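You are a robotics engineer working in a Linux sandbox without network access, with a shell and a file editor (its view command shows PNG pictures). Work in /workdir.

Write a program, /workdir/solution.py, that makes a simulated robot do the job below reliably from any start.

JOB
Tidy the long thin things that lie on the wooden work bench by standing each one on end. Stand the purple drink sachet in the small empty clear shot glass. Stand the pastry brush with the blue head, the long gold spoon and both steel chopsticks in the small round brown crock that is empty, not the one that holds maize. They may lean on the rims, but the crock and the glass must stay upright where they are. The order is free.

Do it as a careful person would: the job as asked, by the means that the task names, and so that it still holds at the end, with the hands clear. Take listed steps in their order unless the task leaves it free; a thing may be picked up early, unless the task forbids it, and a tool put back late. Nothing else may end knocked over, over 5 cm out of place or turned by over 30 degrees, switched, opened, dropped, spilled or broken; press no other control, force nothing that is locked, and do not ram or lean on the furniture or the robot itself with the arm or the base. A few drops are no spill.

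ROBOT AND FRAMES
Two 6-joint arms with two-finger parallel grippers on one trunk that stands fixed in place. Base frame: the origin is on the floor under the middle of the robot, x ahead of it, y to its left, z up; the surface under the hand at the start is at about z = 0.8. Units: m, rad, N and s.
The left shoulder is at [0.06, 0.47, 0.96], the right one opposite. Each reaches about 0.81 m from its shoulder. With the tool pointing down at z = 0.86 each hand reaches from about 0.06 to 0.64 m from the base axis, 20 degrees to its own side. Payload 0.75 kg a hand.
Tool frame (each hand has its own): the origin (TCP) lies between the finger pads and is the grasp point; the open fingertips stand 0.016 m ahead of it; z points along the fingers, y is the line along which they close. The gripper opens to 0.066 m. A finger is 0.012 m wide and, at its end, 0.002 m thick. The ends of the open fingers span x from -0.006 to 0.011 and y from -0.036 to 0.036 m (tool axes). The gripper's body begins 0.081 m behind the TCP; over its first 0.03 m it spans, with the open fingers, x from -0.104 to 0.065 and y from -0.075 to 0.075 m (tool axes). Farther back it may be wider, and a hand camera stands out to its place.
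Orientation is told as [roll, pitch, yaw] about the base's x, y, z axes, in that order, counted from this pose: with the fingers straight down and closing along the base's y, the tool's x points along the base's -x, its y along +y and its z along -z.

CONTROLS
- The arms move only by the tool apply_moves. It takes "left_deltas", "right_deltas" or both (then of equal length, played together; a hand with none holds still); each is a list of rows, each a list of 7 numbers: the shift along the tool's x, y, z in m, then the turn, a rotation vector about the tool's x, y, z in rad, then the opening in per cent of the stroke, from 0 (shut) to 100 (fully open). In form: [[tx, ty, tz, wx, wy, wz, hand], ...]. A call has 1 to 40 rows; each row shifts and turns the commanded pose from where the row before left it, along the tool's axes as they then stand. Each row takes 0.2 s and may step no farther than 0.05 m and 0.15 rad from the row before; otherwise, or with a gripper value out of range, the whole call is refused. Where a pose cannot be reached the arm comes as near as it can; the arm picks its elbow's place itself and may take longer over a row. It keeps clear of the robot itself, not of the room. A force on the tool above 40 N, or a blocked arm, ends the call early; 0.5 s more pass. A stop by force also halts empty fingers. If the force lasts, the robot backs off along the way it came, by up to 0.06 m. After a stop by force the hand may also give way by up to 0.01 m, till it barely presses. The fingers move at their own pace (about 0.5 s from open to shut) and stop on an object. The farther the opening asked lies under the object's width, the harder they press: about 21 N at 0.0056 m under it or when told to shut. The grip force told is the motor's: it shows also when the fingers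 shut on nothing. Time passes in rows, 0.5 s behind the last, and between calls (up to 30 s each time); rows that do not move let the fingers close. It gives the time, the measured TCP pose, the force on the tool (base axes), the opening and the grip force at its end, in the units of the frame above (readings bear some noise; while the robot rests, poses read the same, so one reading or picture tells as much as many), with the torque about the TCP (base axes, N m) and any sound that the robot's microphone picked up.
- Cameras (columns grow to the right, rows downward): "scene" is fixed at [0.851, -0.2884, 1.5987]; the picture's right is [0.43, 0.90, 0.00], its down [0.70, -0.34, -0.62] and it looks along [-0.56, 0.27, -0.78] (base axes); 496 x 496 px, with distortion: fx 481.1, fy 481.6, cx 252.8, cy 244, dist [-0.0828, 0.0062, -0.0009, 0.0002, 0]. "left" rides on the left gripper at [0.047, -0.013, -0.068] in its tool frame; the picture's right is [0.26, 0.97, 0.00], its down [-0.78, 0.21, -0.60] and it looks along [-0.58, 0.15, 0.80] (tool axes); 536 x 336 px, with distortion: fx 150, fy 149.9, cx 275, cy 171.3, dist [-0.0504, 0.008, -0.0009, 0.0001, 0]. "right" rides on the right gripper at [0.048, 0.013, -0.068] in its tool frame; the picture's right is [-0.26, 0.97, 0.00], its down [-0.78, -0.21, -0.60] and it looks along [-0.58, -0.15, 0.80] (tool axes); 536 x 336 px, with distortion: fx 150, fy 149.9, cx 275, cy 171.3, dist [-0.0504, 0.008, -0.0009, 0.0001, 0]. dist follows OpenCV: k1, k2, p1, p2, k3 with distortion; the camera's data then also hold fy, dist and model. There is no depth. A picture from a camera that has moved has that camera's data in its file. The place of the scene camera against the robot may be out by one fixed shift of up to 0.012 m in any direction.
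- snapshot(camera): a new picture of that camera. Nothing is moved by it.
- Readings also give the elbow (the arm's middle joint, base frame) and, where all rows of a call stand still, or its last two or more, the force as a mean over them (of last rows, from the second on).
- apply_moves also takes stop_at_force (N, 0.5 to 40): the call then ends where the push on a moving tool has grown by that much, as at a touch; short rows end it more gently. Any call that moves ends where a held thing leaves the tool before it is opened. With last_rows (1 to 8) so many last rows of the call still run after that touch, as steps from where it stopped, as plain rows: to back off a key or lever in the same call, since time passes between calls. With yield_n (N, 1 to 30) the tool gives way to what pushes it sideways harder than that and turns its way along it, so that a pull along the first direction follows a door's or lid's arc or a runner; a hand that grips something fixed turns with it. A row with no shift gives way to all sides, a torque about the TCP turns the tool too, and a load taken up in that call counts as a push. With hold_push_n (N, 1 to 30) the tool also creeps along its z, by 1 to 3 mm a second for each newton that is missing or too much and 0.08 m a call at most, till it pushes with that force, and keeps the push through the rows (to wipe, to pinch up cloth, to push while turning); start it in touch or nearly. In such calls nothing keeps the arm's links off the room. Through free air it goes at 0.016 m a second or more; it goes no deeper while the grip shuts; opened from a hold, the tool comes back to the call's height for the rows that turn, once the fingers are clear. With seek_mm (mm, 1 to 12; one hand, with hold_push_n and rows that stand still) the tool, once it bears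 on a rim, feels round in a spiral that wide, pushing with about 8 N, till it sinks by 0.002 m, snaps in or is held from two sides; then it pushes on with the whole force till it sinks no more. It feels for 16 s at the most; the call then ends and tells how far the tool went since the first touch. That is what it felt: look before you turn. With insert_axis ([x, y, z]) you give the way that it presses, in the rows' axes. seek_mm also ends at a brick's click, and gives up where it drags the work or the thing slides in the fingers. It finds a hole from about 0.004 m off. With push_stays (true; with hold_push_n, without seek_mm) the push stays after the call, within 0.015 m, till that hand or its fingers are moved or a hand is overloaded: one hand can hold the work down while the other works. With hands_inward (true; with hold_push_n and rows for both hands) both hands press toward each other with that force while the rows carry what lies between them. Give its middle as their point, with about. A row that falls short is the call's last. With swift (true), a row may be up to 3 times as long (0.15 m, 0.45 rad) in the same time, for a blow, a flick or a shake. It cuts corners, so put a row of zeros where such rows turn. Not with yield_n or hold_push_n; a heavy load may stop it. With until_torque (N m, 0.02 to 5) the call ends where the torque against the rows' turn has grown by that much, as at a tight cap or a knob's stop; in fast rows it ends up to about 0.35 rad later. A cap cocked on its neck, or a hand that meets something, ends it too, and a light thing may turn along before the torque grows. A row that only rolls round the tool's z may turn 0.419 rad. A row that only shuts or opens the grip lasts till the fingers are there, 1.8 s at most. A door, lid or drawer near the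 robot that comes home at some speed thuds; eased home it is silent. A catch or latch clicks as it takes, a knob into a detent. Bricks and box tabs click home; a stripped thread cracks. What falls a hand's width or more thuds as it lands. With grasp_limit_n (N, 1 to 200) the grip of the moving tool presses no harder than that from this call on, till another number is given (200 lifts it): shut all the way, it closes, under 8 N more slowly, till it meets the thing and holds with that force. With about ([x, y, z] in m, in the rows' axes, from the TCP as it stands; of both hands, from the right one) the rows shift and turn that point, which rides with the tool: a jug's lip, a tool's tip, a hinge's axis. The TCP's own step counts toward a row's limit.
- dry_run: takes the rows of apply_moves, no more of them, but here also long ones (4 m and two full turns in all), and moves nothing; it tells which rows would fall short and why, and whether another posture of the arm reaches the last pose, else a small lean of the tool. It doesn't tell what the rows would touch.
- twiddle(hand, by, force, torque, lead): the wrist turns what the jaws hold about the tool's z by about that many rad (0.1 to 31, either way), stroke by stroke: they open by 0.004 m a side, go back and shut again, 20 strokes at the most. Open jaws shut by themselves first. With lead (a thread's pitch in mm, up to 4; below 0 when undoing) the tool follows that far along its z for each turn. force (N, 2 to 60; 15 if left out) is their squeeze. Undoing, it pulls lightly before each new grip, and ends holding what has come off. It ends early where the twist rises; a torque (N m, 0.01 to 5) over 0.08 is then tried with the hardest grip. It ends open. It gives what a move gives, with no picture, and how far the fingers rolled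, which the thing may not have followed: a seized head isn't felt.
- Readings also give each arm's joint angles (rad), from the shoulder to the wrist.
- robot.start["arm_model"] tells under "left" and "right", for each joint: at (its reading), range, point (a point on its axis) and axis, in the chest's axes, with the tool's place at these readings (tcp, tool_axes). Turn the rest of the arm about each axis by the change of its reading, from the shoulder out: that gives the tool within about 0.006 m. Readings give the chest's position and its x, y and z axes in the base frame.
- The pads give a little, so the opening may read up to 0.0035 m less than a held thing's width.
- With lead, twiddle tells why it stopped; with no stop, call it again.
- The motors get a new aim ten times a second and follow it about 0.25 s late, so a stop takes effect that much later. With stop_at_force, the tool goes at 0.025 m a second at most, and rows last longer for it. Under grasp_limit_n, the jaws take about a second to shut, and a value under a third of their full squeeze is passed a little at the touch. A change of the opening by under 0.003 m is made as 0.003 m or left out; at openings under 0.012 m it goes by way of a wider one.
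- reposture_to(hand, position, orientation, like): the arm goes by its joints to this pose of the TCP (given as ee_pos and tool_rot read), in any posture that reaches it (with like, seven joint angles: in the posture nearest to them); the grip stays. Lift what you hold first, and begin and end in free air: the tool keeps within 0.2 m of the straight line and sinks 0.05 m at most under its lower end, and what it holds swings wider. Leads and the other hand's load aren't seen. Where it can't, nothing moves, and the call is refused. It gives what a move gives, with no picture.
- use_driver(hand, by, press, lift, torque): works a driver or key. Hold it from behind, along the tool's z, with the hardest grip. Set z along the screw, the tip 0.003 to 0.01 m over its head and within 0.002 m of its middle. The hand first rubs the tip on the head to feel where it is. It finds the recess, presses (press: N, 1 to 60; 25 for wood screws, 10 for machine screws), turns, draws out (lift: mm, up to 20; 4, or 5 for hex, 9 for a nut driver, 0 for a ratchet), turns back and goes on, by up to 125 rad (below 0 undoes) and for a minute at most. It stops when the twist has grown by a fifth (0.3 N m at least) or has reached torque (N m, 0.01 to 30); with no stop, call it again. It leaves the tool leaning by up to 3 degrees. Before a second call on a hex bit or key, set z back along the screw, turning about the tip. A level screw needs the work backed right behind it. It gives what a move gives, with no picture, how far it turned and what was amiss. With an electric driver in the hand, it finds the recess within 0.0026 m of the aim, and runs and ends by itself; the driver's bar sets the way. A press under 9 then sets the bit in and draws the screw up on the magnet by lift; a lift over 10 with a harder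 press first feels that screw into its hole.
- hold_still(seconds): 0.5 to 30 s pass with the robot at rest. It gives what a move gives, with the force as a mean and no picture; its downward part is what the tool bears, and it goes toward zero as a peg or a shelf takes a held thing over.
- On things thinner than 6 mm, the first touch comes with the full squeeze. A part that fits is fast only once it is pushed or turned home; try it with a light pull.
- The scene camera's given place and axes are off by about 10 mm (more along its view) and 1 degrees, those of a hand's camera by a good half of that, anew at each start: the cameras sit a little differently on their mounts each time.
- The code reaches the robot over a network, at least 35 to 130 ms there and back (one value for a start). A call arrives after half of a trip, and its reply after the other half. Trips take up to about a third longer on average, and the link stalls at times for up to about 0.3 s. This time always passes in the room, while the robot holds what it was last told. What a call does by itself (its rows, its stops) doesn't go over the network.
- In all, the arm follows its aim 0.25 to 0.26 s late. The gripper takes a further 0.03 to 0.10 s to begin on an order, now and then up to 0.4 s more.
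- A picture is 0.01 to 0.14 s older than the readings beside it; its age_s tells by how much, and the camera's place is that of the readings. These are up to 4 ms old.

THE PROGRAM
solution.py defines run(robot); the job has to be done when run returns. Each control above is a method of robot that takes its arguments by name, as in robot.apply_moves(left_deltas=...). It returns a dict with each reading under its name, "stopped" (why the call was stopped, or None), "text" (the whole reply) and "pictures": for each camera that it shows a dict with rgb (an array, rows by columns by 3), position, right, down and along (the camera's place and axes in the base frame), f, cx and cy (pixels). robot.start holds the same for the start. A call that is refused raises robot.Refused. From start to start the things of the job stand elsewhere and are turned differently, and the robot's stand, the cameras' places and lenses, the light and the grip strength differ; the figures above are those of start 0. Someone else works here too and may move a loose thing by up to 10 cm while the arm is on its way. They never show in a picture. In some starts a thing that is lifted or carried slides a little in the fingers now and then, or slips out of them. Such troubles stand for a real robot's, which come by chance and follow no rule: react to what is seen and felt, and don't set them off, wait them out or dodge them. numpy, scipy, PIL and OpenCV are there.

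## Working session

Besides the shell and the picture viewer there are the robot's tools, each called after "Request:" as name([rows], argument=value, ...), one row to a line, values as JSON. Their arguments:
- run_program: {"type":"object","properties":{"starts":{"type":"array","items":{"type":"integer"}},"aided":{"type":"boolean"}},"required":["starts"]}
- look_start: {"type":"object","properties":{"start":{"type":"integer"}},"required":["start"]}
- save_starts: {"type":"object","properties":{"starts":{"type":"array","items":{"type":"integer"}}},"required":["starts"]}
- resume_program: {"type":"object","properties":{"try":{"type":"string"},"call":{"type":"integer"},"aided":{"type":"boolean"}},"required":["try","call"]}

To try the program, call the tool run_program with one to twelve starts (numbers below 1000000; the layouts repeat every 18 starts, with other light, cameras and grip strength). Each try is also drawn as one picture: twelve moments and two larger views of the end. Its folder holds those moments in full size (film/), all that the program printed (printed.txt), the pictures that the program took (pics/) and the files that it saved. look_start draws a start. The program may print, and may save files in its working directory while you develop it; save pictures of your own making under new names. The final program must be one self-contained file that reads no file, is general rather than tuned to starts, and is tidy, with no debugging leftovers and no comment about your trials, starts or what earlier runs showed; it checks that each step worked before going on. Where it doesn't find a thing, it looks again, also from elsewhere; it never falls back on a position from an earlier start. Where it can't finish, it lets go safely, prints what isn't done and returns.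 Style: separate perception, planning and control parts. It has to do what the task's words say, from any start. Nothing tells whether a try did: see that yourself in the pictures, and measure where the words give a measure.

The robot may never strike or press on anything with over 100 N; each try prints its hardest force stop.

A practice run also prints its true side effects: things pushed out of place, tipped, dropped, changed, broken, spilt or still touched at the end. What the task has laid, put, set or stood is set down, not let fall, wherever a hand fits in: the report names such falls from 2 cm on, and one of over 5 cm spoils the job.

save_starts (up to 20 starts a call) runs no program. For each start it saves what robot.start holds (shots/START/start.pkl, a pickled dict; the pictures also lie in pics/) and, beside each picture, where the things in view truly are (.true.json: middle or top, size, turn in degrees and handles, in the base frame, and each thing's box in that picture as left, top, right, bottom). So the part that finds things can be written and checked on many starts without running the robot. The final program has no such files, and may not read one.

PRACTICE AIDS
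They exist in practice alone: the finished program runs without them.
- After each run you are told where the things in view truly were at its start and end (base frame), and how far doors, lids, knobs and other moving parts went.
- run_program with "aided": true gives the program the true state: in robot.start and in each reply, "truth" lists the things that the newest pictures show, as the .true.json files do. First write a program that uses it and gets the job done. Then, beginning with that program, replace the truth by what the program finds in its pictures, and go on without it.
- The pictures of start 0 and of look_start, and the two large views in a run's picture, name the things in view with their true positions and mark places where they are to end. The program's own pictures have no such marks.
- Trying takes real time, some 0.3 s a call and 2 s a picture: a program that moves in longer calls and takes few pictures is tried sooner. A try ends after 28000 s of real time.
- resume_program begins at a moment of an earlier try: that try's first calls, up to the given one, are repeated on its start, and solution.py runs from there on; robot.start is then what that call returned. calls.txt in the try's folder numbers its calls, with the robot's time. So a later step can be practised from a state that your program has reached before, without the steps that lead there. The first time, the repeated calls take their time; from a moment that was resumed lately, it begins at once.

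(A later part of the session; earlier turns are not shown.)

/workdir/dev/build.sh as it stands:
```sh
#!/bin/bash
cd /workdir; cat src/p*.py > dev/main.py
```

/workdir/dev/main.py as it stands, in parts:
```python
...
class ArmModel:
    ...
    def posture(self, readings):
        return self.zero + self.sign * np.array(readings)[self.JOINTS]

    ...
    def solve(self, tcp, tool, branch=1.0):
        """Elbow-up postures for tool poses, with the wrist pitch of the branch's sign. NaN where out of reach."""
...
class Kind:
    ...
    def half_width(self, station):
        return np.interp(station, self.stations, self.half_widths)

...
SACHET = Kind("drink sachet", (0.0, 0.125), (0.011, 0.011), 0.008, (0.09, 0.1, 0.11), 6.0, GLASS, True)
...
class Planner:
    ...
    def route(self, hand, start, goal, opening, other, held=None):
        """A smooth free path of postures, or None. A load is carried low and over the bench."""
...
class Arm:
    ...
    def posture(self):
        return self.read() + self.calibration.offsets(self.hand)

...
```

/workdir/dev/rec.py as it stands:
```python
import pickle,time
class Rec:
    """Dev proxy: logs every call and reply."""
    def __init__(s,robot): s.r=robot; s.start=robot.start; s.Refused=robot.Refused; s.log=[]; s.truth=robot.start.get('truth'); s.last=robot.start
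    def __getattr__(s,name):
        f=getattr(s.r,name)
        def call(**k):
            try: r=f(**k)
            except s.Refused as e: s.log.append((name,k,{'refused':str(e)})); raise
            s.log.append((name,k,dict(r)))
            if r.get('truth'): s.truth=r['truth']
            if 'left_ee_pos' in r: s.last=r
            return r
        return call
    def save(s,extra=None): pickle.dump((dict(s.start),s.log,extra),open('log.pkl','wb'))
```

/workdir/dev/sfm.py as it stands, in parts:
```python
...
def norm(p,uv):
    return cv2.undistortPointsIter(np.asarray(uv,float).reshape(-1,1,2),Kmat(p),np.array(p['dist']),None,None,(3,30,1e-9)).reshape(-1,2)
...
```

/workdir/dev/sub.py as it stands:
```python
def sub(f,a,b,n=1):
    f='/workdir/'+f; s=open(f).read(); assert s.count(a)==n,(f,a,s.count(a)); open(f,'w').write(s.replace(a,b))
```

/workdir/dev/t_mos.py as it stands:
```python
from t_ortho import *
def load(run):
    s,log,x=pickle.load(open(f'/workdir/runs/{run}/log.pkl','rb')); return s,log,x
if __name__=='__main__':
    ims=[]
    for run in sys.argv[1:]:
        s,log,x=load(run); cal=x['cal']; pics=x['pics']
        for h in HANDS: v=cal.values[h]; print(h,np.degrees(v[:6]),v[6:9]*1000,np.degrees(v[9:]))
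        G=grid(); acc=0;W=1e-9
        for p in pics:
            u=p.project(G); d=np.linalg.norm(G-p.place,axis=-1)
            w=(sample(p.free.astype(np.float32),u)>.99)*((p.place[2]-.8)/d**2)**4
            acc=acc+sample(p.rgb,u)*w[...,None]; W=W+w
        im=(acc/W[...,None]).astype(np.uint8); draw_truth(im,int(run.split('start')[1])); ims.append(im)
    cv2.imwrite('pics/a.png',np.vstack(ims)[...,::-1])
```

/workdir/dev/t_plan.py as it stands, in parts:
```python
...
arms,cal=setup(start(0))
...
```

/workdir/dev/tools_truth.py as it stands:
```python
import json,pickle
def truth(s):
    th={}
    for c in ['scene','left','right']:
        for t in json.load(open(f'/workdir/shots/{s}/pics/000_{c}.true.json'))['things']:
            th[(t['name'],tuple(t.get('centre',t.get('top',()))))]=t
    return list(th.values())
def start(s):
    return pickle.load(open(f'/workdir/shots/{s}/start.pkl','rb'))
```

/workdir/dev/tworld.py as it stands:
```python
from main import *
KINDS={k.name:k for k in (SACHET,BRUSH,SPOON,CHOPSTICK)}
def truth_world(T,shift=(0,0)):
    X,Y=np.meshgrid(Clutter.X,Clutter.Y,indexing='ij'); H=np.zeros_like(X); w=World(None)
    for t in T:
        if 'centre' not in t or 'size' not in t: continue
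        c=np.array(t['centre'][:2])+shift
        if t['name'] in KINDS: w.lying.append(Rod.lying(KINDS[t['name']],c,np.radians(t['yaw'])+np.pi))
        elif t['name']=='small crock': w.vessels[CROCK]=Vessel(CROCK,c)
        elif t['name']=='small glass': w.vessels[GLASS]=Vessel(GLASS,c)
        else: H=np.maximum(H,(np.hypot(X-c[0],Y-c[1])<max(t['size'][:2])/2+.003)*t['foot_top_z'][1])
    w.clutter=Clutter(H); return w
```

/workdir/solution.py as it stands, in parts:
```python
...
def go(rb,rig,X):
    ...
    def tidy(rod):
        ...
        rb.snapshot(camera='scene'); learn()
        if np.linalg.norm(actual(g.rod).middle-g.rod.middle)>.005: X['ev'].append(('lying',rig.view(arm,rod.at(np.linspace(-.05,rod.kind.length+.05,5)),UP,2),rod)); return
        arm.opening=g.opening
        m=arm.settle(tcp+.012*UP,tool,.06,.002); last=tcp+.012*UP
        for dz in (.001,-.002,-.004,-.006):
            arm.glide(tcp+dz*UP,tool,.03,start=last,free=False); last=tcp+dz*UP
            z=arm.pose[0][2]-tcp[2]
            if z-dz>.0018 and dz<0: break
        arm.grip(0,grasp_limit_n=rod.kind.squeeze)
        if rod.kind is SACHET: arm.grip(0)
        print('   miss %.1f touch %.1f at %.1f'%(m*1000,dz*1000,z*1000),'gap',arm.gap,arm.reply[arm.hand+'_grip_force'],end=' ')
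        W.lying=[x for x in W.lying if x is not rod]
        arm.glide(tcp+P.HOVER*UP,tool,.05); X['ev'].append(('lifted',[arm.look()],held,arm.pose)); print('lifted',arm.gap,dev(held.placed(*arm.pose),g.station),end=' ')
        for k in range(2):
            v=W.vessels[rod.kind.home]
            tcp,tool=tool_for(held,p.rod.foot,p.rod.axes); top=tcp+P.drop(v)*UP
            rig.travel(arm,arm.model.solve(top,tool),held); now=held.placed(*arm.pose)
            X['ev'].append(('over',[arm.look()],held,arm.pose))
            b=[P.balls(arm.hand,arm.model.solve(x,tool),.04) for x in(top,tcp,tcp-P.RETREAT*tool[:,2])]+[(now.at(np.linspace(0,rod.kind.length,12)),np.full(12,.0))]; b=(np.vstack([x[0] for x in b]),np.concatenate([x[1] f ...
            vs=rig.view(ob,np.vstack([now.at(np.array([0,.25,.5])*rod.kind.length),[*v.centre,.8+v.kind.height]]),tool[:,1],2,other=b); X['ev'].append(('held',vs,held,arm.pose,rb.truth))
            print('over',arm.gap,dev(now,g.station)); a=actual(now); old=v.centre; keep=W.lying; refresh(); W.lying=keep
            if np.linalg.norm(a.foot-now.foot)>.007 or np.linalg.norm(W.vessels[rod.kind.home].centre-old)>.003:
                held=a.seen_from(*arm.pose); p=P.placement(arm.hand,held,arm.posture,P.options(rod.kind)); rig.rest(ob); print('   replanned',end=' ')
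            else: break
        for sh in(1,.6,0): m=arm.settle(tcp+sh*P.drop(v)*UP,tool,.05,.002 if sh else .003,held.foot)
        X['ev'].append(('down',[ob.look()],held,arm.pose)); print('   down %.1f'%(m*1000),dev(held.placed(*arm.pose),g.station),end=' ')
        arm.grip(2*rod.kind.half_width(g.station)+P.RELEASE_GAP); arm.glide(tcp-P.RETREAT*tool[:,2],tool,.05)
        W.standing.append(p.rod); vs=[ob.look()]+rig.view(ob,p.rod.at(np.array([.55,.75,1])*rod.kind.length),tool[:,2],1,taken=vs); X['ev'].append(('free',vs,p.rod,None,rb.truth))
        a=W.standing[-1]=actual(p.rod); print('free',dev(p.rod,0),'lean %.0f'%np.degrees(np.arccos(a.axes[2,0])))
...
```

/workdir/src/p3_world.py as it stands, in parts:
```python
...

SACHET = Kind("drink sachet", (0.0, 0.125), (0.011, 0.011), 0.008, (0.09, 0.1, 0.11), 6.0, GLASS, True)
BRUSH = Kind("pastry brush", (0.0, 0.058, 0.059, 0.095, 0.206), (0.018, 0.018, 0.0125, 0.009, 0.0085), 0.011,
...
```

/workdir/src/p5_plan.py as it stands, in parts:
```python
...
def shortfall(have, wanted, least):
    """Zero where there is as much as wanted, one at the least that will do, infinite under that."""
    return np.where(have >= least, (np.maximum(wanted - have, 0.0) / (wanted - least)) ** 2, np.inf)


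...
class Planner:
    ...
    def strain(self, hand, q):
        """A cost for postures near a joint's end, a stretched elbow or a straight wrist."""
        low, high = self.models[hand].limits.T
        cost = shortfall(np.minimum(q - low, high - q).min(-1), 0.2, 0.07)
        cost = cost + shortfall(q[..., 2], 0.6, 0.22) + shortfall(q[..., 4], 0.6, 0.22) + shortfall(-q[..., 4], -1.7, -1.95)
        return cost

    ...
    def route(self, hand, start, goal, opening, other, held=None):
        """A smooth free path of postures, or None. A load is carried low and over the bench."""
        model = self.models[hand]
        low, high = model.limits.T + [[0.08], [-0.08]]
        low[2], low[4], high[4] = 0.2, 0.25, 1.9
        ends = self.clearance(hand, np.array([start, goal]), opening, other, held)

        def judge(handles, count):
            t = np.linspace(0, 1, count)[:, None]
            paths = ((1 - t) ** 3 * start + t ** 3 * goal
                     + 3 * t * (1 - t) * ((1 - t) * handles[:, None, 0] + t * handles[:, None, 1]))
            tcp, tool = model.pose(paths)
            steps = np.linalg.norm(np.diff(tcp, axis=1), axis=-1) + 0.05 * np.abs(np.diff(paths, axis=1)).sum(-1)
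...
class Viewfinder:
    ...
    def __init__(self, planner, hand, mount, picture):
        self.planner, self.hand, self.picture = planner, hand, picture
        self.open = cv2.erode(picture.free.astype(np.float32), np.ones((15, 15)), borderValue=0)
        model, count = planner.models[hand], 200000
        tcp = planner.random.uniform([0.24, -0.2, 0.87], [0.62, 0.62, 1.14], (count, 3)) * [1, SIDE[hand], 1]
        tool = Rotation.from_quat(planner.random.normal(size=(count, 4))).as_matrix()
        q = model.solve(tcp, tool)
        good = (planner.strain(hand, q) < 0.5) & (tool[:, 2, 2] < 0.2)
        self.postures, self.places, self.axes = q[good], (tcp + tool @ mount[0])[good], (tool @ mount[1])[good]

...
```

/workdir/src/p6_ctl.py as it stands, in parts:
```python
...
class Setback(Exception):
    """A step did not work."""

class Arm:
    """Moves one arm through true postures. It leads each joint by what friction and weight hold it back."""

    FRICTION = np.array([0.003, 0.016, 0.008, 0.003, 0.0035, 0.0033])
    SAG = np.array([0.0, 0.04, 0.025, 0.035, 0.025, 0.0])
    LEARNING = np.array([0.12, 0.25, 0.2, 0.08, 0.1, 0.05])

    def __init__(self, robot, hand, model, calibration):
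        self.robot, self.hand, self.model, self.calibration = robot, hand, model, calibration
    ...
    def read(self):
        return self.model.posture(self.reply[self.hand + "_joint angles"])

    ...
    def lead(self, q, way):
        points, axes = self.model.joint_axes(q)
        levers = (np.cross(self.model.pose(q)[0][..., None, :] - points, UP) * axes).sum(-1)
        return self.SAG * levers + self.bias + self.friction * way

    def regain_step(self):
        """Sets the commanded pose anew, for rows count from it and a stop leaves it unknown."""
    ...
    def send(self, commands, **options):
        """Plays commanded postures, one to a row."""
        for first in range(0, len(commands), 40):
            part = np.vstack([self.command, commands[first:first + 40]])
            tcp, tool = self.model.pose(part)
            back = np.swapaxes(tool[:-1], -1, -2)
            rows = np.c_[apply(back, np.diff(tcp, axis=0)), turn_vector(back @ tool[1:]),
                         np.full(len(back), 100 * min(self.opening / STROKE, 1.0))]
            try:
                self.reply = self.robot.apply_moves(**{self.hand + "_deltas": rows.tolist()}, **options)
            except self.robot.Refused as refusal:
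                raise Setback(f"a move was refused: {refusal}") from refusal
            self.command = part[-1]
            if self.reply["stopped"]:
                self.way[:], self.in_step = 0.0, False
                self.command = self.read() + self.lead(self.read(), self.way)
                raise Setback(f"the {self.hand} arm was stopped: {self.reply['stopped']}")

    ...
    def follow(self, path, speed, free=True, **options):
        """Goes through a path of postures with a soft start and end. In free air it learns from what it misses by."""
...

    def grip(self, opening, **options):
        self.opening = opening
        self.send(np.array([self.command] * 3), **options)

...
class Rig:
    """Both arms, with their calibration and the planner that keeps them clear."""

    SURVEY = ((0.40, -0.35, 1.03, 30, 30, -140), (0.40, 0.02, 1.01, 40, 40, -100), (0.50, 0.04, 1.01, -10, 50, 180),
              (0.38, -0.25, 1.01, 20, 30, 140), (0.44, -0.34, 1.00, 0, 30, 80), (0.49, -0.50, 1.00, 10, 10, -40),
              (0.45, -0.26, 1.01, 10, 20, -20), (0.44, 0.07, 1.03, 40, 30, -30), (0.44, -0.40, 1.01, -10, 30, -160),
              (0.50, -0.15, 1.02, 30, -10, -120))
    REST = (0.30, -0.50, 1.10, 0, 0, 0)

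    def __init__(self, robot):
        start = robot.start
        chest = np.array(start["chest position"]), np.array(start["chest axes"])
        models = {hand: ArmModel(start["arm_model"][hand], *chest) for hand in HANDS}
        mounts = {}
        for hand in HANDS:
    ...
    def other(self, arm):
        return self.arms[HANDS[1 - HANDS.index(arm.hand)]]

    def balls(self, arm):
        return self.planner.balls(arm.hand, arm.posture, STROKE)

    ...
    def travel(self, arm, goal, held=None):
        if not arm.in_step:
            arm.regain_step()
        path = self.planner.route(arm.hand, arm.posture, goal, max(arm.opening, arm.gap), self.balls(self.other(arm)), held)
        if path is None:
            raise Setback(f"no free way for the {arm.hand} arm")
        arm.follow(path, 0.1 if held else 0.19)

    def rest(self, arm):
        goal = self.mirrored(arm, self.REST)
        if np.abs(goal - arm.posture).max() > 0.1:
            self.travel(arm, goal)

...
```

```bash
cd /workdir && cat dev/t_ortho.py && cat > dev/t_log.py <<'E'
from t_mos import *
s,log,x=load(sys.argv[1]); a,b=int(sys.argv[2]),int(sys.argv[3]); h=sys.argv[4] if len(sys.argv)>4 else 'right'
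for i,(n,k,r) in enumerate(log):
    if a<=i<b:
        kk={q:(len(v) if 'deltas' in q else v) for q,v in k.items() if q not in('like','orientation','position')}
        if 'refused' in r: print(i,n,kk,r); continue
        print(i,n[:5],kk,'t%.1f'%r.get('time',0),r.get(h+'_ee_pos'),r.get(h+'_ft_force'),r.get(h+'_opening'),r.get(h+'_grip_force'),r.get('stopped'),r.get('sound',''))
E
cd dev; python t_log.py 008_start101 50 80; python t_log.py 008_start103 42 60
```

```text
from t_cal import *
from tools_truth import truth
def grid(res=0.001,x=(0.22,0.78),y=(-0.62,0.62),z=0.802):
    X,Y=np.meshgrid(np.arange(*x,res),np.arange(*y,res),indexing='ij'); return np.stack([X,Y,np.full_like(X,z)],-1)
def draw_truth(im,s,res=0.001,x0=.22,y0=-.62):
    for t in truth(s%18):
        if 'centre' not in t or 'size' not in t: continue
        c=np.array(t['centre'][:2]); d=heading(np.radians(t.get('yaw',0)))[:2]
        f=lambda p:(int(round((p[1]-y0)/res*16)),int(round((p[0]-x0)/res*16)))
        if t['size'][0]>3*t['size'][1]:
            for e in (-1,1):
                n=np.array([-d[1],d[0]]); q=c+e*d*t['size'][0]/2
                cv2.line(im,f(q+e*d*.004),f(q+e*d*.02),(255,0,0),1,cv2.LINE_AA,4); cv2.line(im,f(q+n*.008),f(q+n*.02),(255,0,0),1,cv2.LINE_AA,4)
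        else: cv2.circle(im,f(c),int(t['size'][0]/2/res*16),(255,0,0),1,cv2.LINE_AA,4)
if __name__=='__main__':
    ims=[]
    for run in sys.argv[1:]:
        s,log,arms,cal,pics=loadlog(run,slice(0,11)); cal.values,cal.fingers,_=pickle.load(open(f'/workdir/runs/{run}/cal0.pkl','rb'))
        G=grid(); acc=0;W=1e-9
        for p in pics:
            cal.correct(p); u=p.project(G); d=np.linalg.norm(G-p.place,axis=-1)
            w=(sample(p.free.astype(np.float32),u)>.99)*((p.place[2]-.8)/d**2)**4
            acc=acc+sample(p.rgb,u)*w[...,None]; W=W+w
        im=(acc/W[...,None]).astype(np.uint8); draw_truth(im,int(run.split('start')[1])); ims.append(im)
    cv2.imwrite('pics/a.png',np.vstack(ims)[...,::-1])
50 snaps {'camera': 'right'} t0.0 None None None None None 
51 snaps {'camera': 'scene'} t0.0 None None None None None 
52 apply {'right_deltas': 4} t112.6 [0.4815, -0.205, 0.8298] [5.8, 2.7, 6.0] 0.0461 0.1 None 
53 apply {'right_deltas': 2} t113.5 [0.4805, -0.203, 0.8295] [14.5, 8.4, -4.8] 0.0461 0.1 None 
54 apply {'right_deltas': 3} t114.7 [0.4795, -0.2019, 0.8196] [4.5, 3.3, 5.5] 0.0461 0.1 None 
55 apply {'right_deltas': 2} t115.7 [0.4793, -0.202, 0.8173] [4.2, 3.1, 6.6] 0.0459 0.2 None 
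56 apply {'right_deltas': 2} t116.6 [0.4793, -0.2018, 0.8173] [2.2, 2.8, 10.1] 0.0461 0.1 None 
57 apply {'right_deltas': 2} t117.6 [0.4794, -0.2017, 0.8172] [1.0, 1.8, 12.0] 0.0462 0.0 None 
58 apply {'right_deltas': 3, 'grasp_limit_n': 6.0} t123.5 [0.48, -0.2025, 0.8171] [7.9, 5.1, 17.3] 0.0445 6.5 None 
59 apply {'right_deltas': 3} t124.7 [0.48, -0.2025, 0.8171] [7.1, 4.1, 16.2] 0.0445 6.6 None 
60 apply {'right_deltas': 6} t126.5 [0.4814, -0.2032, 0.8642] [-2.5, -1.1, -9.2] 0.0238 0.1 None 
61 snaps {'camera': 'right'} t0.0 None None None None None 
62 apply {'right_deltas': 38} t135.5 [0.5773, -0.0148, 0.9826] [-20.5, -13.3, 1.4] 0.0 0.1 None 
63 snaps {'camera': 'right'} t0.0 None None None None None 
64 apply {'left_deltas': 21} t141.0 [0.578, -0.0145, 0.9829] [-20.2, -13.4, 2.6] 0.0 0.0 None 
65 snaps {'camera': 'left'} t0.0 None None None None None 
66 apply {'left_deltas': 19} t146.0 [0.578, -0.0145, 0.9829] [-19.8, -13.0, 2.2] 0.0 0.0 None 
67 snaps {'camera': 'left'} t0.0 None None None None None 
68 apply {'left_deltas': 18} t150.3 [0.5779, -0.0144, 0.9829] [-20.3, -13.5, 1.9] 0.0 0.1 None 
69 apply {'right_deltas': 40} t159.6 [0.4487, 0.058, 0.99] [20.4, 16.8, -5.1] 0.0 0.0 None 
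70 apply {'right_deltas': 39} t167.9 [0.3728, 0.0645, 1.0797] [-2.3, -3.5, -8.1] 0.0 0.2 None 
71 snaps {'camera': 'right'} t0.0 None None None None None 
72 apply {'left_deltas': 17} t172.1 [0.3731, 0.0644, 1.0801] [-2.8, -2.4, -9.3] 0.0 0.1 None 
73 snaps {'camera': 'left'} t0.0 None None None None None 
74 apply {'left_deltas': 10} t174.7 [0.3731, 0.0644, 1.0801] [-1.7, -2.6, -8.6] 0.0 0.0 None 
75 snaps {'camera': 'left'} t0.0 None None None None None 
76 apply {'left_deltas': 22} t179.9 [0.3731, 0.0644, 1.0801] [-2.6, -3.3, -8.5] 0.0 0.0 None 
77 apply {'right_deltas': 2} t180.9 [0.375, 0.0658, 1.0764] [-14.3, -15.4, 2.1] 0.0 0.0 None 
78 apply {'right_deltas': 4} t182.2 [0.3743, 0.0649, 1.0468] [3.1, 4.6, 6.0] 0.0 0.1 None 
79 apply {'right_deltas': 5} t183.8 [0.3737, 0.0653, 1.0065] [-13.4, -12.7, 5.2] 0.0 0.1 None 
42 apply {'left_deltas': 11} t78.3 [0.2998, -0.4997, 1.0997] [13.2, -0.3, 9.5] 0.066 0.1 None 
43 snaps {'camera': 'left'} t0.0 None None None None None 
44 apply {'left_deltas': 21} t83.2 [0.2999, -0.4997, 1.0997] [11.5, -0.3, 9.8] 0.066 0.0 None 
45 apply {'right_deltas': 17} t108.2 [0.5077, -0.0133, 0.9743] [-26.0, -21.2, -6.7] 0.066 0.0 None 
46 snaps {'camera': 'right'} t0.0 None None None None None 
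47 apply {'right_deltas': 6} t109.3 [0.5002, -0.0249, 0.9667] [-27.6, -22.1, -8.5] 0.066 0.1 stopped in row 3 (right hand): the force on the tool passed its limit at 40 N (the readings are from after the stop); the commanded pose is now the measured one 
```

```bash
cd /workdir/dev && cat > t_force.py <<'E'
from t_mos import *
import glob,os
for run in sorted(os.listdir('/workdir/runs')):
    if run<'006': continue
    s,log,x=load(run); cal=x['cal']; out=[]
    for h in HANDS:
        m=cal.arms[h]; v=[]
        for n,k,r in log:
            if h+'_deltas' in k and 'refused' not in r:
                q=m.posture(r[h+'_joint angles']); F=np.array(r[h+'_ft_force']); 
                v.append((q[2],np.linalg.norm(F),np.linalg.norm(F)*np.sin(q[2]/2)))
        v=np.array(v); k=v[:,1].argmax()
        out.append('%s minbend %.2f maxF %.0f at bend %.2f; p90,max F*sin %.1f %.1f'%(h,v[:,0].min(),v[k,1],v[k,0],np.percentile(v[v[:,0]<1.3,2],90),v[v[:,0]<1.3,2].max()))
    print(run,*out,sep=' | ')
E
python t_force.py; cat t_plan.py
```

```text
006_start0 | right minbend 0.51 maxF 33 at bend 0.55; p90,max F*sin 10.6 10.9 | left minbend 0.51 maxF 32 at bend 0.51; p90,max F*sin 10.8 11.2
006_start1 | right minbend 0.50 maxF 29 at bend 0.50; p90,max F*sin 10.0 10.5 | left minbend 0.49 maxF 30 at bend 0.49; p90,max F*sin 10.4 10.5
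007_start0 | right minbend 0.51 maxF 33 at bend 0.54; p90,max F*sin 11.5 12.5 | left minbend 0.42 maxF 33 at bend 0.62; p90,max F*sin 11.1 11.6
008_start101 | right minbend 0.50 maxF 34 at bend 0.50; p90,max F*sin 12.7 13.2 | left minbend 0.49 maxF 33 at bend 0.55; p90,max F*sin 11.1 11.2
008_start102 | right minbend 0.49 maxF 34 at bend 0.49; p90,max F*sin 12.1 12.6 | left minbend 0.45 maxF 33 at bend 0.50; p90,max F*sin 11.0 11.3
008_start103 | right minbend 0.38 maxF 36 at bend 0.49; p90,max F*sin 12.1 12.5 | left minbend 0.50 maxF 29 at bend 0.50; p90,max F*sin 10.5 10.6
008_start104 | right minbend 0.49 maxF 29 at bend 0.49; p90,max F*sin 9.8 10.9 | left minbend 0.44 maxF 33 at bend 0.44; p90,max F*sin 9.7 11.0
008_start105 | right minbend 0.51 maxF 31 at bend 0.51; p90,max F*sin 10.7 10.8 | left minbend 0.49 maxF 33 at bend 0.53; p90,max F*sin 10.7 10.8
008_start106 | right minbend 0.49 maxF 33 at bend 0.54; p90,max F*sin 11.1 11.9 | left minbend 0.49 maxF 29 at bend 0.54; p90,max F*sin 10.0 11.0
from t_cal import *
from tools_truth import start,truth
from tworld import *
arms,cal=setup(start(0))
for s in map(int,sys.argv[1:]):
    w=truth_world(truth(s)); P=Planner(arms,w); print('layout',s)
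    for rod in sorted(w.lying,key=lambda r:(list(KINDS).index(r.kind.name),r.foot[1])):
        t=time.time(); r=P.pick_and_place(rod)
        if r is None: print('  ',rod.kind.name,'NONE',len(P.grasps(rod))); continue
        g,p=r; t1=time.time(); w.lying=[x for x in w.lying if x is not rod]; m=arms[g.hand]; v=w.vessels[rod.kind.home]
        tcp,tool=tool_for(g.held,g.rod.foot,g.rod.axes); q0=m.solve(tcp+P.HOVER*UP,tool)
        tcp,tool=tool_for(g.held,p.rod.foot,p.rod.axes); q1=m.solve(tcp+P.drop(v)*UP,tool)
        o='left' if g.hand=='right' else 'right'; ob=P.balls(o,arms[o].solve(np.array([.3,.5*SIDE[o],1.1]),TOOL_DOWN),.066)
        path=P.route(g.hand,q0,q1,0.01,ob,g.held); 
        if path is not None:
            a,b=m.pose(path); mid=a+apply(b,g.held.middle); info='top %.2f x %.2f-%.2f'%(mid[:,2].max(),mid[:,0].min(),mid[:,0].max())
        else: info='NO ROUTE'
        A=p.rod.axes[:,0]; gap=min([x.distance(p.rod.cloud()).min()-rod.kind.thickness/2 for x in w.standing]+[.099])
        print('  %-9s %-5s side %+d tilt %3.0f st %.3f op %.3f c %.2f | lean %2.0f az %4.0f toolaz %4.0f off %3.0f gap %3.0f c %.2f'%(rod.kind.name.split()[-1],g.hand,-np.sign(g.held.axes[0,0]),np.degrees(np.arcsin(-g.held.axes[2,0])),g.station,g.opening,g.cost,np.degrees(np.arccos(A[2])),np.degrees(np.arctan2(A[1],A[0])),np.degrees(np.arctan2(tool[1,2],tool[0,2])),1000*(p.rod.foot[:2]-v.centre)@unit(A[:2]),gap*1000,p.cost),q1[2:],info,'%.1f %.1f'%(t1-t,time.time()-t1))
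        w.standing.append(p.rod)
```

```bash
cd /workdir/dev && cat > t_force.py <<'E'
from t_mos import *
import glob,os
bins=[.2,.4,.5,.6,.7,.8,.9,1,1.2,1.5,3]
print(bins)
for run in sorted(os.listdir('/workdir/runs')):
    if run<sys.argv[1]: continue
    s,log,x=load(run); cal=x['cal']; out=[]
    for h in HANDS:
        m=cal.arms[h]; v=[]
        for n,k,r in log:
            if h+'_deltas' in k and 'refused' not in r:
                q=m.posture(r[h+'_joint angles']); F=np.array(r[h+'_ft_force']); 
                v.append((q[2],np.linalg.norm(F)))
        v=np.array(v); out.append(' '.join('%2.0f'%v[(v[:,0]>=a)&(v[:,0]<b),1].max(initial=0) for a,b in zip(bins,bins[1:])))
    print(run[:12].ljust(12),*out,sep=' | ')
s,log,x=load('008_start103'); m=x['cal'].arms['right']
for p in Rig.SURVEY:
    tool=Rotation.from_euler('xyz',p[3:],degrees=True).as_matrix()@TOOL_DOWN; print(p,m.solve(np.array(p[:3]),tool).round(2))
E
python t_force.py 006; python t_plan.py 0 1 2 3 4 5 6 7 8 9 10 11 12 13 14 15 16 17 | awk '{print}' | cut -c1-170 | grep -E "layout|\[0\.[0-7]|\[ 0\.[0-7]"
```

```text
[0.2, 0.4, 0.5, 0.6, 0.7, 0.8, 0.9, 1, 1.2, 1.5, 3]
006_start0   |  0  0 33  0  0  0  0 18 19 15 |  0  0 32  0  0  0  0 21 19 14
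006_start1   |  0  0 29  0  0  0  0 19 18 14 |  0 30 30  0  0  0  0 20 18 15
007_start0   |  0  0 33 27 31 24 26 24 20 20 |  0 22 32 33 31 26  0 22 20 19
008_start101 |  0 34 30  0 27 18 24 27 23 16 |  0 33 33  0  0 26 23 22 19 16
008_start102 |  0 34 33  0  0  0 23 24 22 18 |  0 31 33  0 30  5  0 20 19 15
008_start103 | 34 36 36  0  0  0  0 23 21 16 |  0  0 29  0  0  0  0 20 18 14
008_start104 |  0 29 27  0 23  0  0 18 19 14 |  0 33 29 24 24  0  0 19 19 14
008_start105 |  0  0 31  0  0  0 21 21 19 13 |  0 32 33  0  0  0 24 21 18 15
008_start106 |  0 33 33  0  0  0  0 22 21 15 |  0 28 29  0  0 22  0 20 19 14
(0.4, -0.35, 1.03, 30, 30, -140) [ 0.59 -1.69  1.97 -0.66  0.83 -2.77]
(0.4, 0.02, 1.01, 40, 40, -100) [ 1.13 -0.97  1.26 -0.91  0.67 -2.58]
(0.5, 0.04, 1.01, -10, 50, 180) [ 1.02 -0.58  0.54 -0.71  1.03 -2.01]
(0.38, -0.25, 1.01, 20, 30, 140) [ 0.85 -1.07  1.25 -0.51  1.75 -1.5 ]
(0.44, -0.34, 1.0, 0, 30, 80) [ 0.52 -1.01  1.17 -0.4   1.75 -0.88]
(0.49, -0.5, 1.0, 10, 10, -40) [-0.18 -1.08  1.2   0.24  1.52  0.51]
(0.45, -0.26, 1.01, 10, 20, -20) [ 0.34 -0.99  1.06  0.36  1.66  0.72]
(0.44, 0.07, 1.03, 40, 30, -30) [ 0.8  -0.63  0.55  0.65  1.07  1.37]
(0.44, -0.4, 1.01, -10, 30, -160) [ 0.01 -1.53  1.82  0.44  0.89  2.55]
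(0.5, -0.15, 1.02, 30, -10, -120) [ 0.82 -0.64  0.49 -0.56  1.74  2.78]
layout 0
layout 1
  sachet    right side +1 tilt  20 st 0.090 op 0.038 c 0.37 | lean 16 az   75 toolaz   75 off  -3 gap  99 c 0.51 [ 0.5   0.74  0.9  -1.  ] top 0.95 x 0.44-0.58 0.1 0.7
layout 2
  brush     right side +1 tilt   0 st 0.185 op 0.041 c 0.06 | lean 10 az   15 toolaz   15 off  11 gap  99 c 0.65 [ 0.58 -1.31  0.86  1.37] top 1.03 x 0.42-0.50 0.4 0.7
layout 3
layout 4
  brush     right side +1 tilt  20 st 0.140 op 0.042 c 0.06 | lean 10 az   30 toolaz   30 off  11 gap  99 c 0.64 [ 0.51 -0.64  0.8   0.75] top 1.04 x 0.40-0.49 0.4 0.7
layout 5
  sachet    right side +1 tilt  20 st 0.110 op 0.046 c 0.05 | lean 16 az -120 toolaz   60 off  -3 gap  99 c 0.83 [ 0.78  2.11  0.48 -2.19] top 0.95 x 0.43-0.62 0.1 0.7
  brush     right side +1 tilt  10 st 0.155 op 0.041 c 0.02 | lean 10 az  -90 toolaz   90 off  11 gap  99 c 0.84 [ 0.57  1.64  0.87 -1.68] top 1.04 x 0.48-0.50 0.4 0.6
layout 6
layout 7
  brush     right side -1 tilt  10 st 0.140 op 0.042 c 0.01 | lean 10 az   75 toolaz   75 off  11 gap  99 c 0.81 [0.54 0.98 0.7  2.06] top 1.03 x 0.37-0.54 0.4 0.6
  spoon     left  side +1 tilt  30 st 0.185 op 0.031 c 0.14 | lean 12 az  -60 toolaz  -37 off  11 gap   3 c 0.77 [ 0.46  0.13  1.   -0.07] top 1.04 x 0.37-0.55 0.4 0.7
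layout 8
  sachet    right side -1 tilt  10 st 0.110 op 0.038 c 0.25 | lean 13 az   75 toolaz   75 off   0 gap  99 c 0.38 [0.57 1.09 0.76 1.85] top 0.94 x 0.49-0.59 0.2 0.6
layout 9
layout 10
  chopstick right side +1 tilt  30 st 0.200 op 0.030 c 0.19 | lean 15 az  -75 toolaz   87 off   6 gap   5 c 0.60 [ 0.58  1.14  0.87 -1.12] top 1.04 x 0.47-0.52 0.5 0.8
layout 11
  brush     right side +1 tilt  20 st 0.155 op 0.041 c 0.04 | lean 10 az   30 toolaz   30 off  11 gap  99 c 0.55 [ 0.63 -0.66  0.79  0.78] top 1.03 x 0.35-0.47 0.4 0.7
layout 12
  brush     right side -1 tilt  20 st 0.140 op 0.042 c 0.06 | lean 10 az    0 toolaz    0 off  11 gap  99 c 0.60 [ 0.64 -1.    1.24 -1.82] top 1.05 x 0.45-0.53 0.2 0.7
layout 13
  brush     right side -1 tilt  10 st 0.155 op 0.041 c 0.02 | lean 12 az    0 toolaz   21 off   6 gap  99 c 0.91 [ 0.56 -0.93  0.7  -2.04] top 1.04 x 0.45-0.56 0.4 0.6
  chopstick right side -1 tilt  20 st 0.185 op 0.030 c 0.10 | lean 12 az -105 toolaz   94 off  11 gap   5 c 0.67 [0.75 1.44 1.13 1.48] top 1.04 x 0.44-0.53 0.7 0.6
layout 14
layout 15
layout 16
layout 17
```

```bash
cd /workdir/dev && python - <<'E'
from sub import sub
sub('src/p5_plan.py','shortfall(q[..., 2], 0.6, 0.22)','shortfall(q[..., 2], 0.95, 0.3)')
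sub('src/p5_plan.py','low[2], low[4], high[4] = 0.2, 0.25, 1.9','low[2], low[4], high[4] = 0.85, 0.25, 1.9')
sub('src/p5_plan.py','good = (planner.strain(hand, q) < 0.5) & (tool[:, 2, 2] < 0.2)','good = (planner.strain(hand, q) < 0.5) & (q[:, 2] > 0.85) & (tool[:, 2, 2] < 0.2)')
sub('src/p6_ctl.py','(0.50, 0.04, 1.01, -10, 50, 180)','(0.48, 0.015, 1.01, -10, 50, 180)')
sub('src/p6_ctl.py','(0.44, 0.07, 1.03, 40, 30, -30)','(0.425, 0.045, 1.03, 40, 30, -30)')
sub('src/p6_ctl.py','(0.50, -0.15, 1.02, 30, -10, -120)','(0.475, -0.175, 1.02, 30, -10, -120)')
sub('src/p3_world.py','(0.09, 0.1, 0.11), 6.0,','(0.09, 0.1, 0.11), 10.0,')
sub('src/p6_ctl.py','''class Arm:''','''class Stop(Setback):
    """The robot ended a move early."""


class Arm:''')
sub('src/p6_ctl.py','raise Setback(f"the {self.hand} arm was stopped','raise Stop(f"the {self.hand} arm was stopped')
sub('src/p6_ctl.py','''    def grip(self''','''    def ease(self):
        """Takes the push off whatever the hand rests on, and leaves the hand where it is."""
        self.way = -0.4 * self.way
        self.send(np.array([self.read() + self.lead(self.read(), self.way)]))

    def grip(self''')
E
sh build.sh; python t_force.py 009 | tail -10; python t_plan.py 0 1 2 3 4 5 6 7 8 9 10 11 12 13 14 15 16 17 | cut -c1-170 | grep -E "NO|\[0\.[0-7]|\[ 0\.[0-7]"; cat ../runs/008_start101/printed.txt | head -20
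```

```text
(0.4, -0.35, 1.03, 30, 30, -140) [ 0.59 -1.69  1.97 -0.66  0.83 -2.77]
(0.4, 0.02, 1.01, 40, 40, -100) [ 1.13 -0.97  1.26 -0.91  0.67 -2.58]
(0.48, 0.015, 1.01, -10, 50, 180) [ 1.03 -0.74  0.84 -0.77  0.93 -1.89]
(0.38, -0.25, 1.01, 20, 30, 140) [ 0.85 -1.07  1.25 -0.51  1.75 -1.5 ]
(0.44, -0.34, 1.0, 0, 30, 80) [ 0.52 -1.01  1.17 -0.4   1.75 -0.88]
(0.49, -0.5, 1.0, 10, 10, -40) [-0.18 -1.08  1.2   0.24  1.52  0.51]
(0.45, -0.26, 1.01, 10, 20, -20) [ 0.34 -0.99  1.06  0.36  1.66  0.72]
(0.425, 0.045, 1.03, 40, 30, -30) [ 0.78 -0.78  0.81  0.7   0.99  1.27]
(0.44, -0.4, 1.01, -10, 30, -160) [ 0.01 -1.53  1.82  0.44  0.89  2.55]
(0.475, -0.175, 1.02, 30, -10, -120) [ 0.82 -0.83  0.82 -0.55  1.62  2.85]
  sachet    right side +1 tilt  20 st 0.090 op 0.038 c 0.37 | lean 16 az   60 toolaz   60 off  -3 gap  99 c 0.70 [ 0.72  0.56  0.62 -0.72] top 0.95 x 0.44-0.58 0.1 0.6
  brush     right side +1 tilt  10 st 0.170 op 0.041 c 0.04 | lean 10 az   30 toolaz   30 off  11 gap  99 c 0.81 [ 0.73 -0.92  0.61  1.01] top 1.04 x 0.42-0.49 0.4 0.7
  sachet    right side +1 tilt  20 st 0.110 op 0.046 c 0.05 | lean 16 az -120 toolaz   60 off  -3 gap  99 c 0.90 [ 0.78  2.11  0.48 -2.19] top 0.95 x 0.44-0.62 0.1 0.6
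  brush     right side +1 tilt  20 st 0.140 op 0.042 c 0.04 | lean 10 az   30 toolaz   30 off  11 gap  99 c 0.69 [ 0.71 -0.7   0.74  0.84] top 1.03 x 0.35-0.48 0.4 0.7
  chopstick right side +1 tilt  10 st 0.140 op 0.030 c 0.01 | lean 15 az  165 toolaz    5 off   6 gap   6 c 0.85 [ 0.76 -1.78  1.13  1.78] top 1.07 x 0.38-0.50 0.8 0.7
drink sachet right side +1 tilt 0 st 0.090 call 49
   miss 1.4 touch -6.0 at -2.6 gap 0.0445 6.6 lifted 0.0238 [  0.  -0. -45.]/[-0.  0.] over 0.0 [-215.  -11.  146.]/[-53. -21.]
   replanned over 0.0 [-198. -137.   91.]/[-23. -51.]
   replanned    down 3.2 [ 4.  2. 73.]/[0. 1.] Traceback (most recent call last):
  File "<frozen runpy>", line 203, in _run_module_as_main
  File "<frozen runpy>", line 88, in _run_code
  File "solution.py", line 9, in run
    try: go(rb,rig,X)
         ~~^^^^^^^^^^
  File "solution.py", line 77, in go
    try: tidy(rod)
         ~~~~^^^^^
  File "solution.py", line 72, in tidy
    W.standing.append(p.rod); vs=[ob.look()]+rig.view(ob,p.rod.at(np.array([.55,.75,1])*rod.kind.length),tool[:,2],1,taken=vs); X['ev'].append(('free',vs,p.rod,None,rb.truth))
                      ^^^^^
AttributeError: 'NoneType' object has no attribute 'rod'
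```

```bash
cd /workdir/dev && python - <<'E'
from sub import sub
sub('src/p6_ctl.py','''        if not arm.in_step:
            arm.regain_step()
        path = self.planner.route(arm.hand, arm.posture, goal, max(arm.opening, arm.gap), self.balls(self.other(arm)), held)
        if path is None:
            raise Setback(f"no free way for the {arm.hand} arm")
        arm.follow(path, 0.1 if held else 0.19)
''','''        """Goes to a posture by a free way. Friction alone can read as a push, so after a stop it tries more slowly."""
        for speed in (0.1 if held else 0.19, 0.06):
            if not arm.in_step:
                arm.regain_step()
            path = self.planner.route(arm.hand, arm.posture, goal, max(arm.opening, arm.gap), self.balls(self.other(arm)), held)
            if path is None:
                raise Setback(f"no free way for the {arm.hand} arm")
            try:
                return arm.follow(path, speed)
            except Stop as stop:
                if "force" not in str(stop) or speed == 0.06:
                    raise
''')
sub('solution.py','''        arm.grip(0,grasp_limit_n=rod.kind.squeeze)
        if rod.kind is SACHET: arm.grip(0)
''','''        arm.ease(); arm.grip(0,grasp_limit_n=rod.kind.squeeze)
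        if arm.gap>2*rod.kind.half_width(g.station)+.002: print('(again %.4f)'%arm.gap,end=''); arm.grip(0)
''')
sub('solution.py','''        for k in range(2):
            v=''','''        for k in range(2):
            if arm.gap<.002: raise Setback('empty')
            v=''')
sub('solution.py','''rig.rest(ob); print('   replanned',end=' ')''','''rig.rest(ob); print('   replanned',end=' ')
            if p is None: raise Setback('no placement')''')
sub('solution.py','''            if p is None: raise Setback('no placement')
            else: break''','''            else: break
            if p is None: raise Setback('no placement')''')
E
sh build.sh; sed -n 50,75p ../solution.py
```

```text
            arm.glide(tcp+dz*UP,tool,.03,start=last,free=False); last=tcp+dz*UP
            z=arm.pose[0][2]-tcp[2]
            if z-dz>.0018 and dz<0: break
        arm.ease(); arm.grip(0,grasp_limit_n=rod.kind.squeeze)
        if arm.gap>2*rod.kind.half_width(g.station)+.002: print('(again %.4f)'%arm.gap,end=''); arm.grip(0)
        print('   miss %.1f touch %.1f at %.1f'%(m*1000,dz*1000,z*1000),'gap',arm.gap,arm.reply[arm.hand+'_grip_force'],end=' ')
        W.lying=[x for x in W.lying if x is not rod]
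        arm.glide(tcp+P.HOVER*UP,tool,.05); X['ev'].append(('lifted',[arm.look()],held,arm.pose)); print('lifted',arm.gap,dev(held.placed(*arm.pose),g.station),end=' ')
        for k in range(2):
            if arm.gap<.002: raise Setback('empty')
            v=W.vessels[rod.kind.home]
            tcp,tool=tool_for(held,p.rod.foot,p.rod.axes); top=tcp+P.drop(v)*UP
            rig.travel(arm,arm.model.solve(top,tool),held); now=held.placed(*arm.pose)
            X['ev'].append(('over',[arm.look()],held,arm.pose))
            b=[P.balls(arm.hand,arm.model.solve(x,tool),.04) for x in(top,tcp,tcp-P.RETREAT*tool[:,2])]+[(now.at(np.linspace(0,rod.kind.length,12)),np.full(12,.0))]; b=(np.vstack([x[0] for x in b]),np.concatenate([x[1] for x in b]))
            vs=rig.view(ob,np.vstack([now.at(np.array([0,.25,.5])*rod.kind.length),[*v.centre,.8+v.kind.height]]),tool[:,1],2,other=b); X['ev'].append(('held',vs,held,arm.pose,rb.truth))
            print('over',arm.gap,dev(now,g.station)); a=actual(now); old=v.centre; keep=W.lying; refresh(); W.lying=keep
            if np.linalg.norm(a.foot-now.foot)>.007 or np.linalg.norm(W.vessels[rod.kind.home].centre-old)>.003:
                held=a.seen_from(*arm.pose); p=P.placement(arm.hand,held,arm.posture,P.options(rod.kind)); rig.rest(ob); print('   replanned',end=' ')
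            else: break
            if p is None: raise Setback('no placement')
        for sh in(1,.6,0): m=arm.settle(tcp+sh*P.drop(v)*UP,tool,.05,.002 if sh else .003,held.foot)
        X['ev'].append(('down',[ob.look()],held,arm.pose)); print('   down %.1f'%(m*1000),dev(held.placed(*arm.pose),g.station),end=' ')
        arm.grip(2*rod.kind.half_width(g.station)+P.RELEASE_GAP); arm.glide(tcp-P.RETREAT*tool[:,2],tool,.05)
        W.standing.append(p.rod); vs=[ob.look()]+rig.view(ob,p.rod.at(np.array([.55,.75,1])*rod.kind.length),tool[:,2],1,taken=vs); X['ev'].append(('free',vs,p.rod,None,rb.truth))
        a=W.standing[-1]=actual(p.rod); print('free',dev(p.rod,0),'lean %.0f'%np.degrees(np.arccos(a.axes[2,0])))
```

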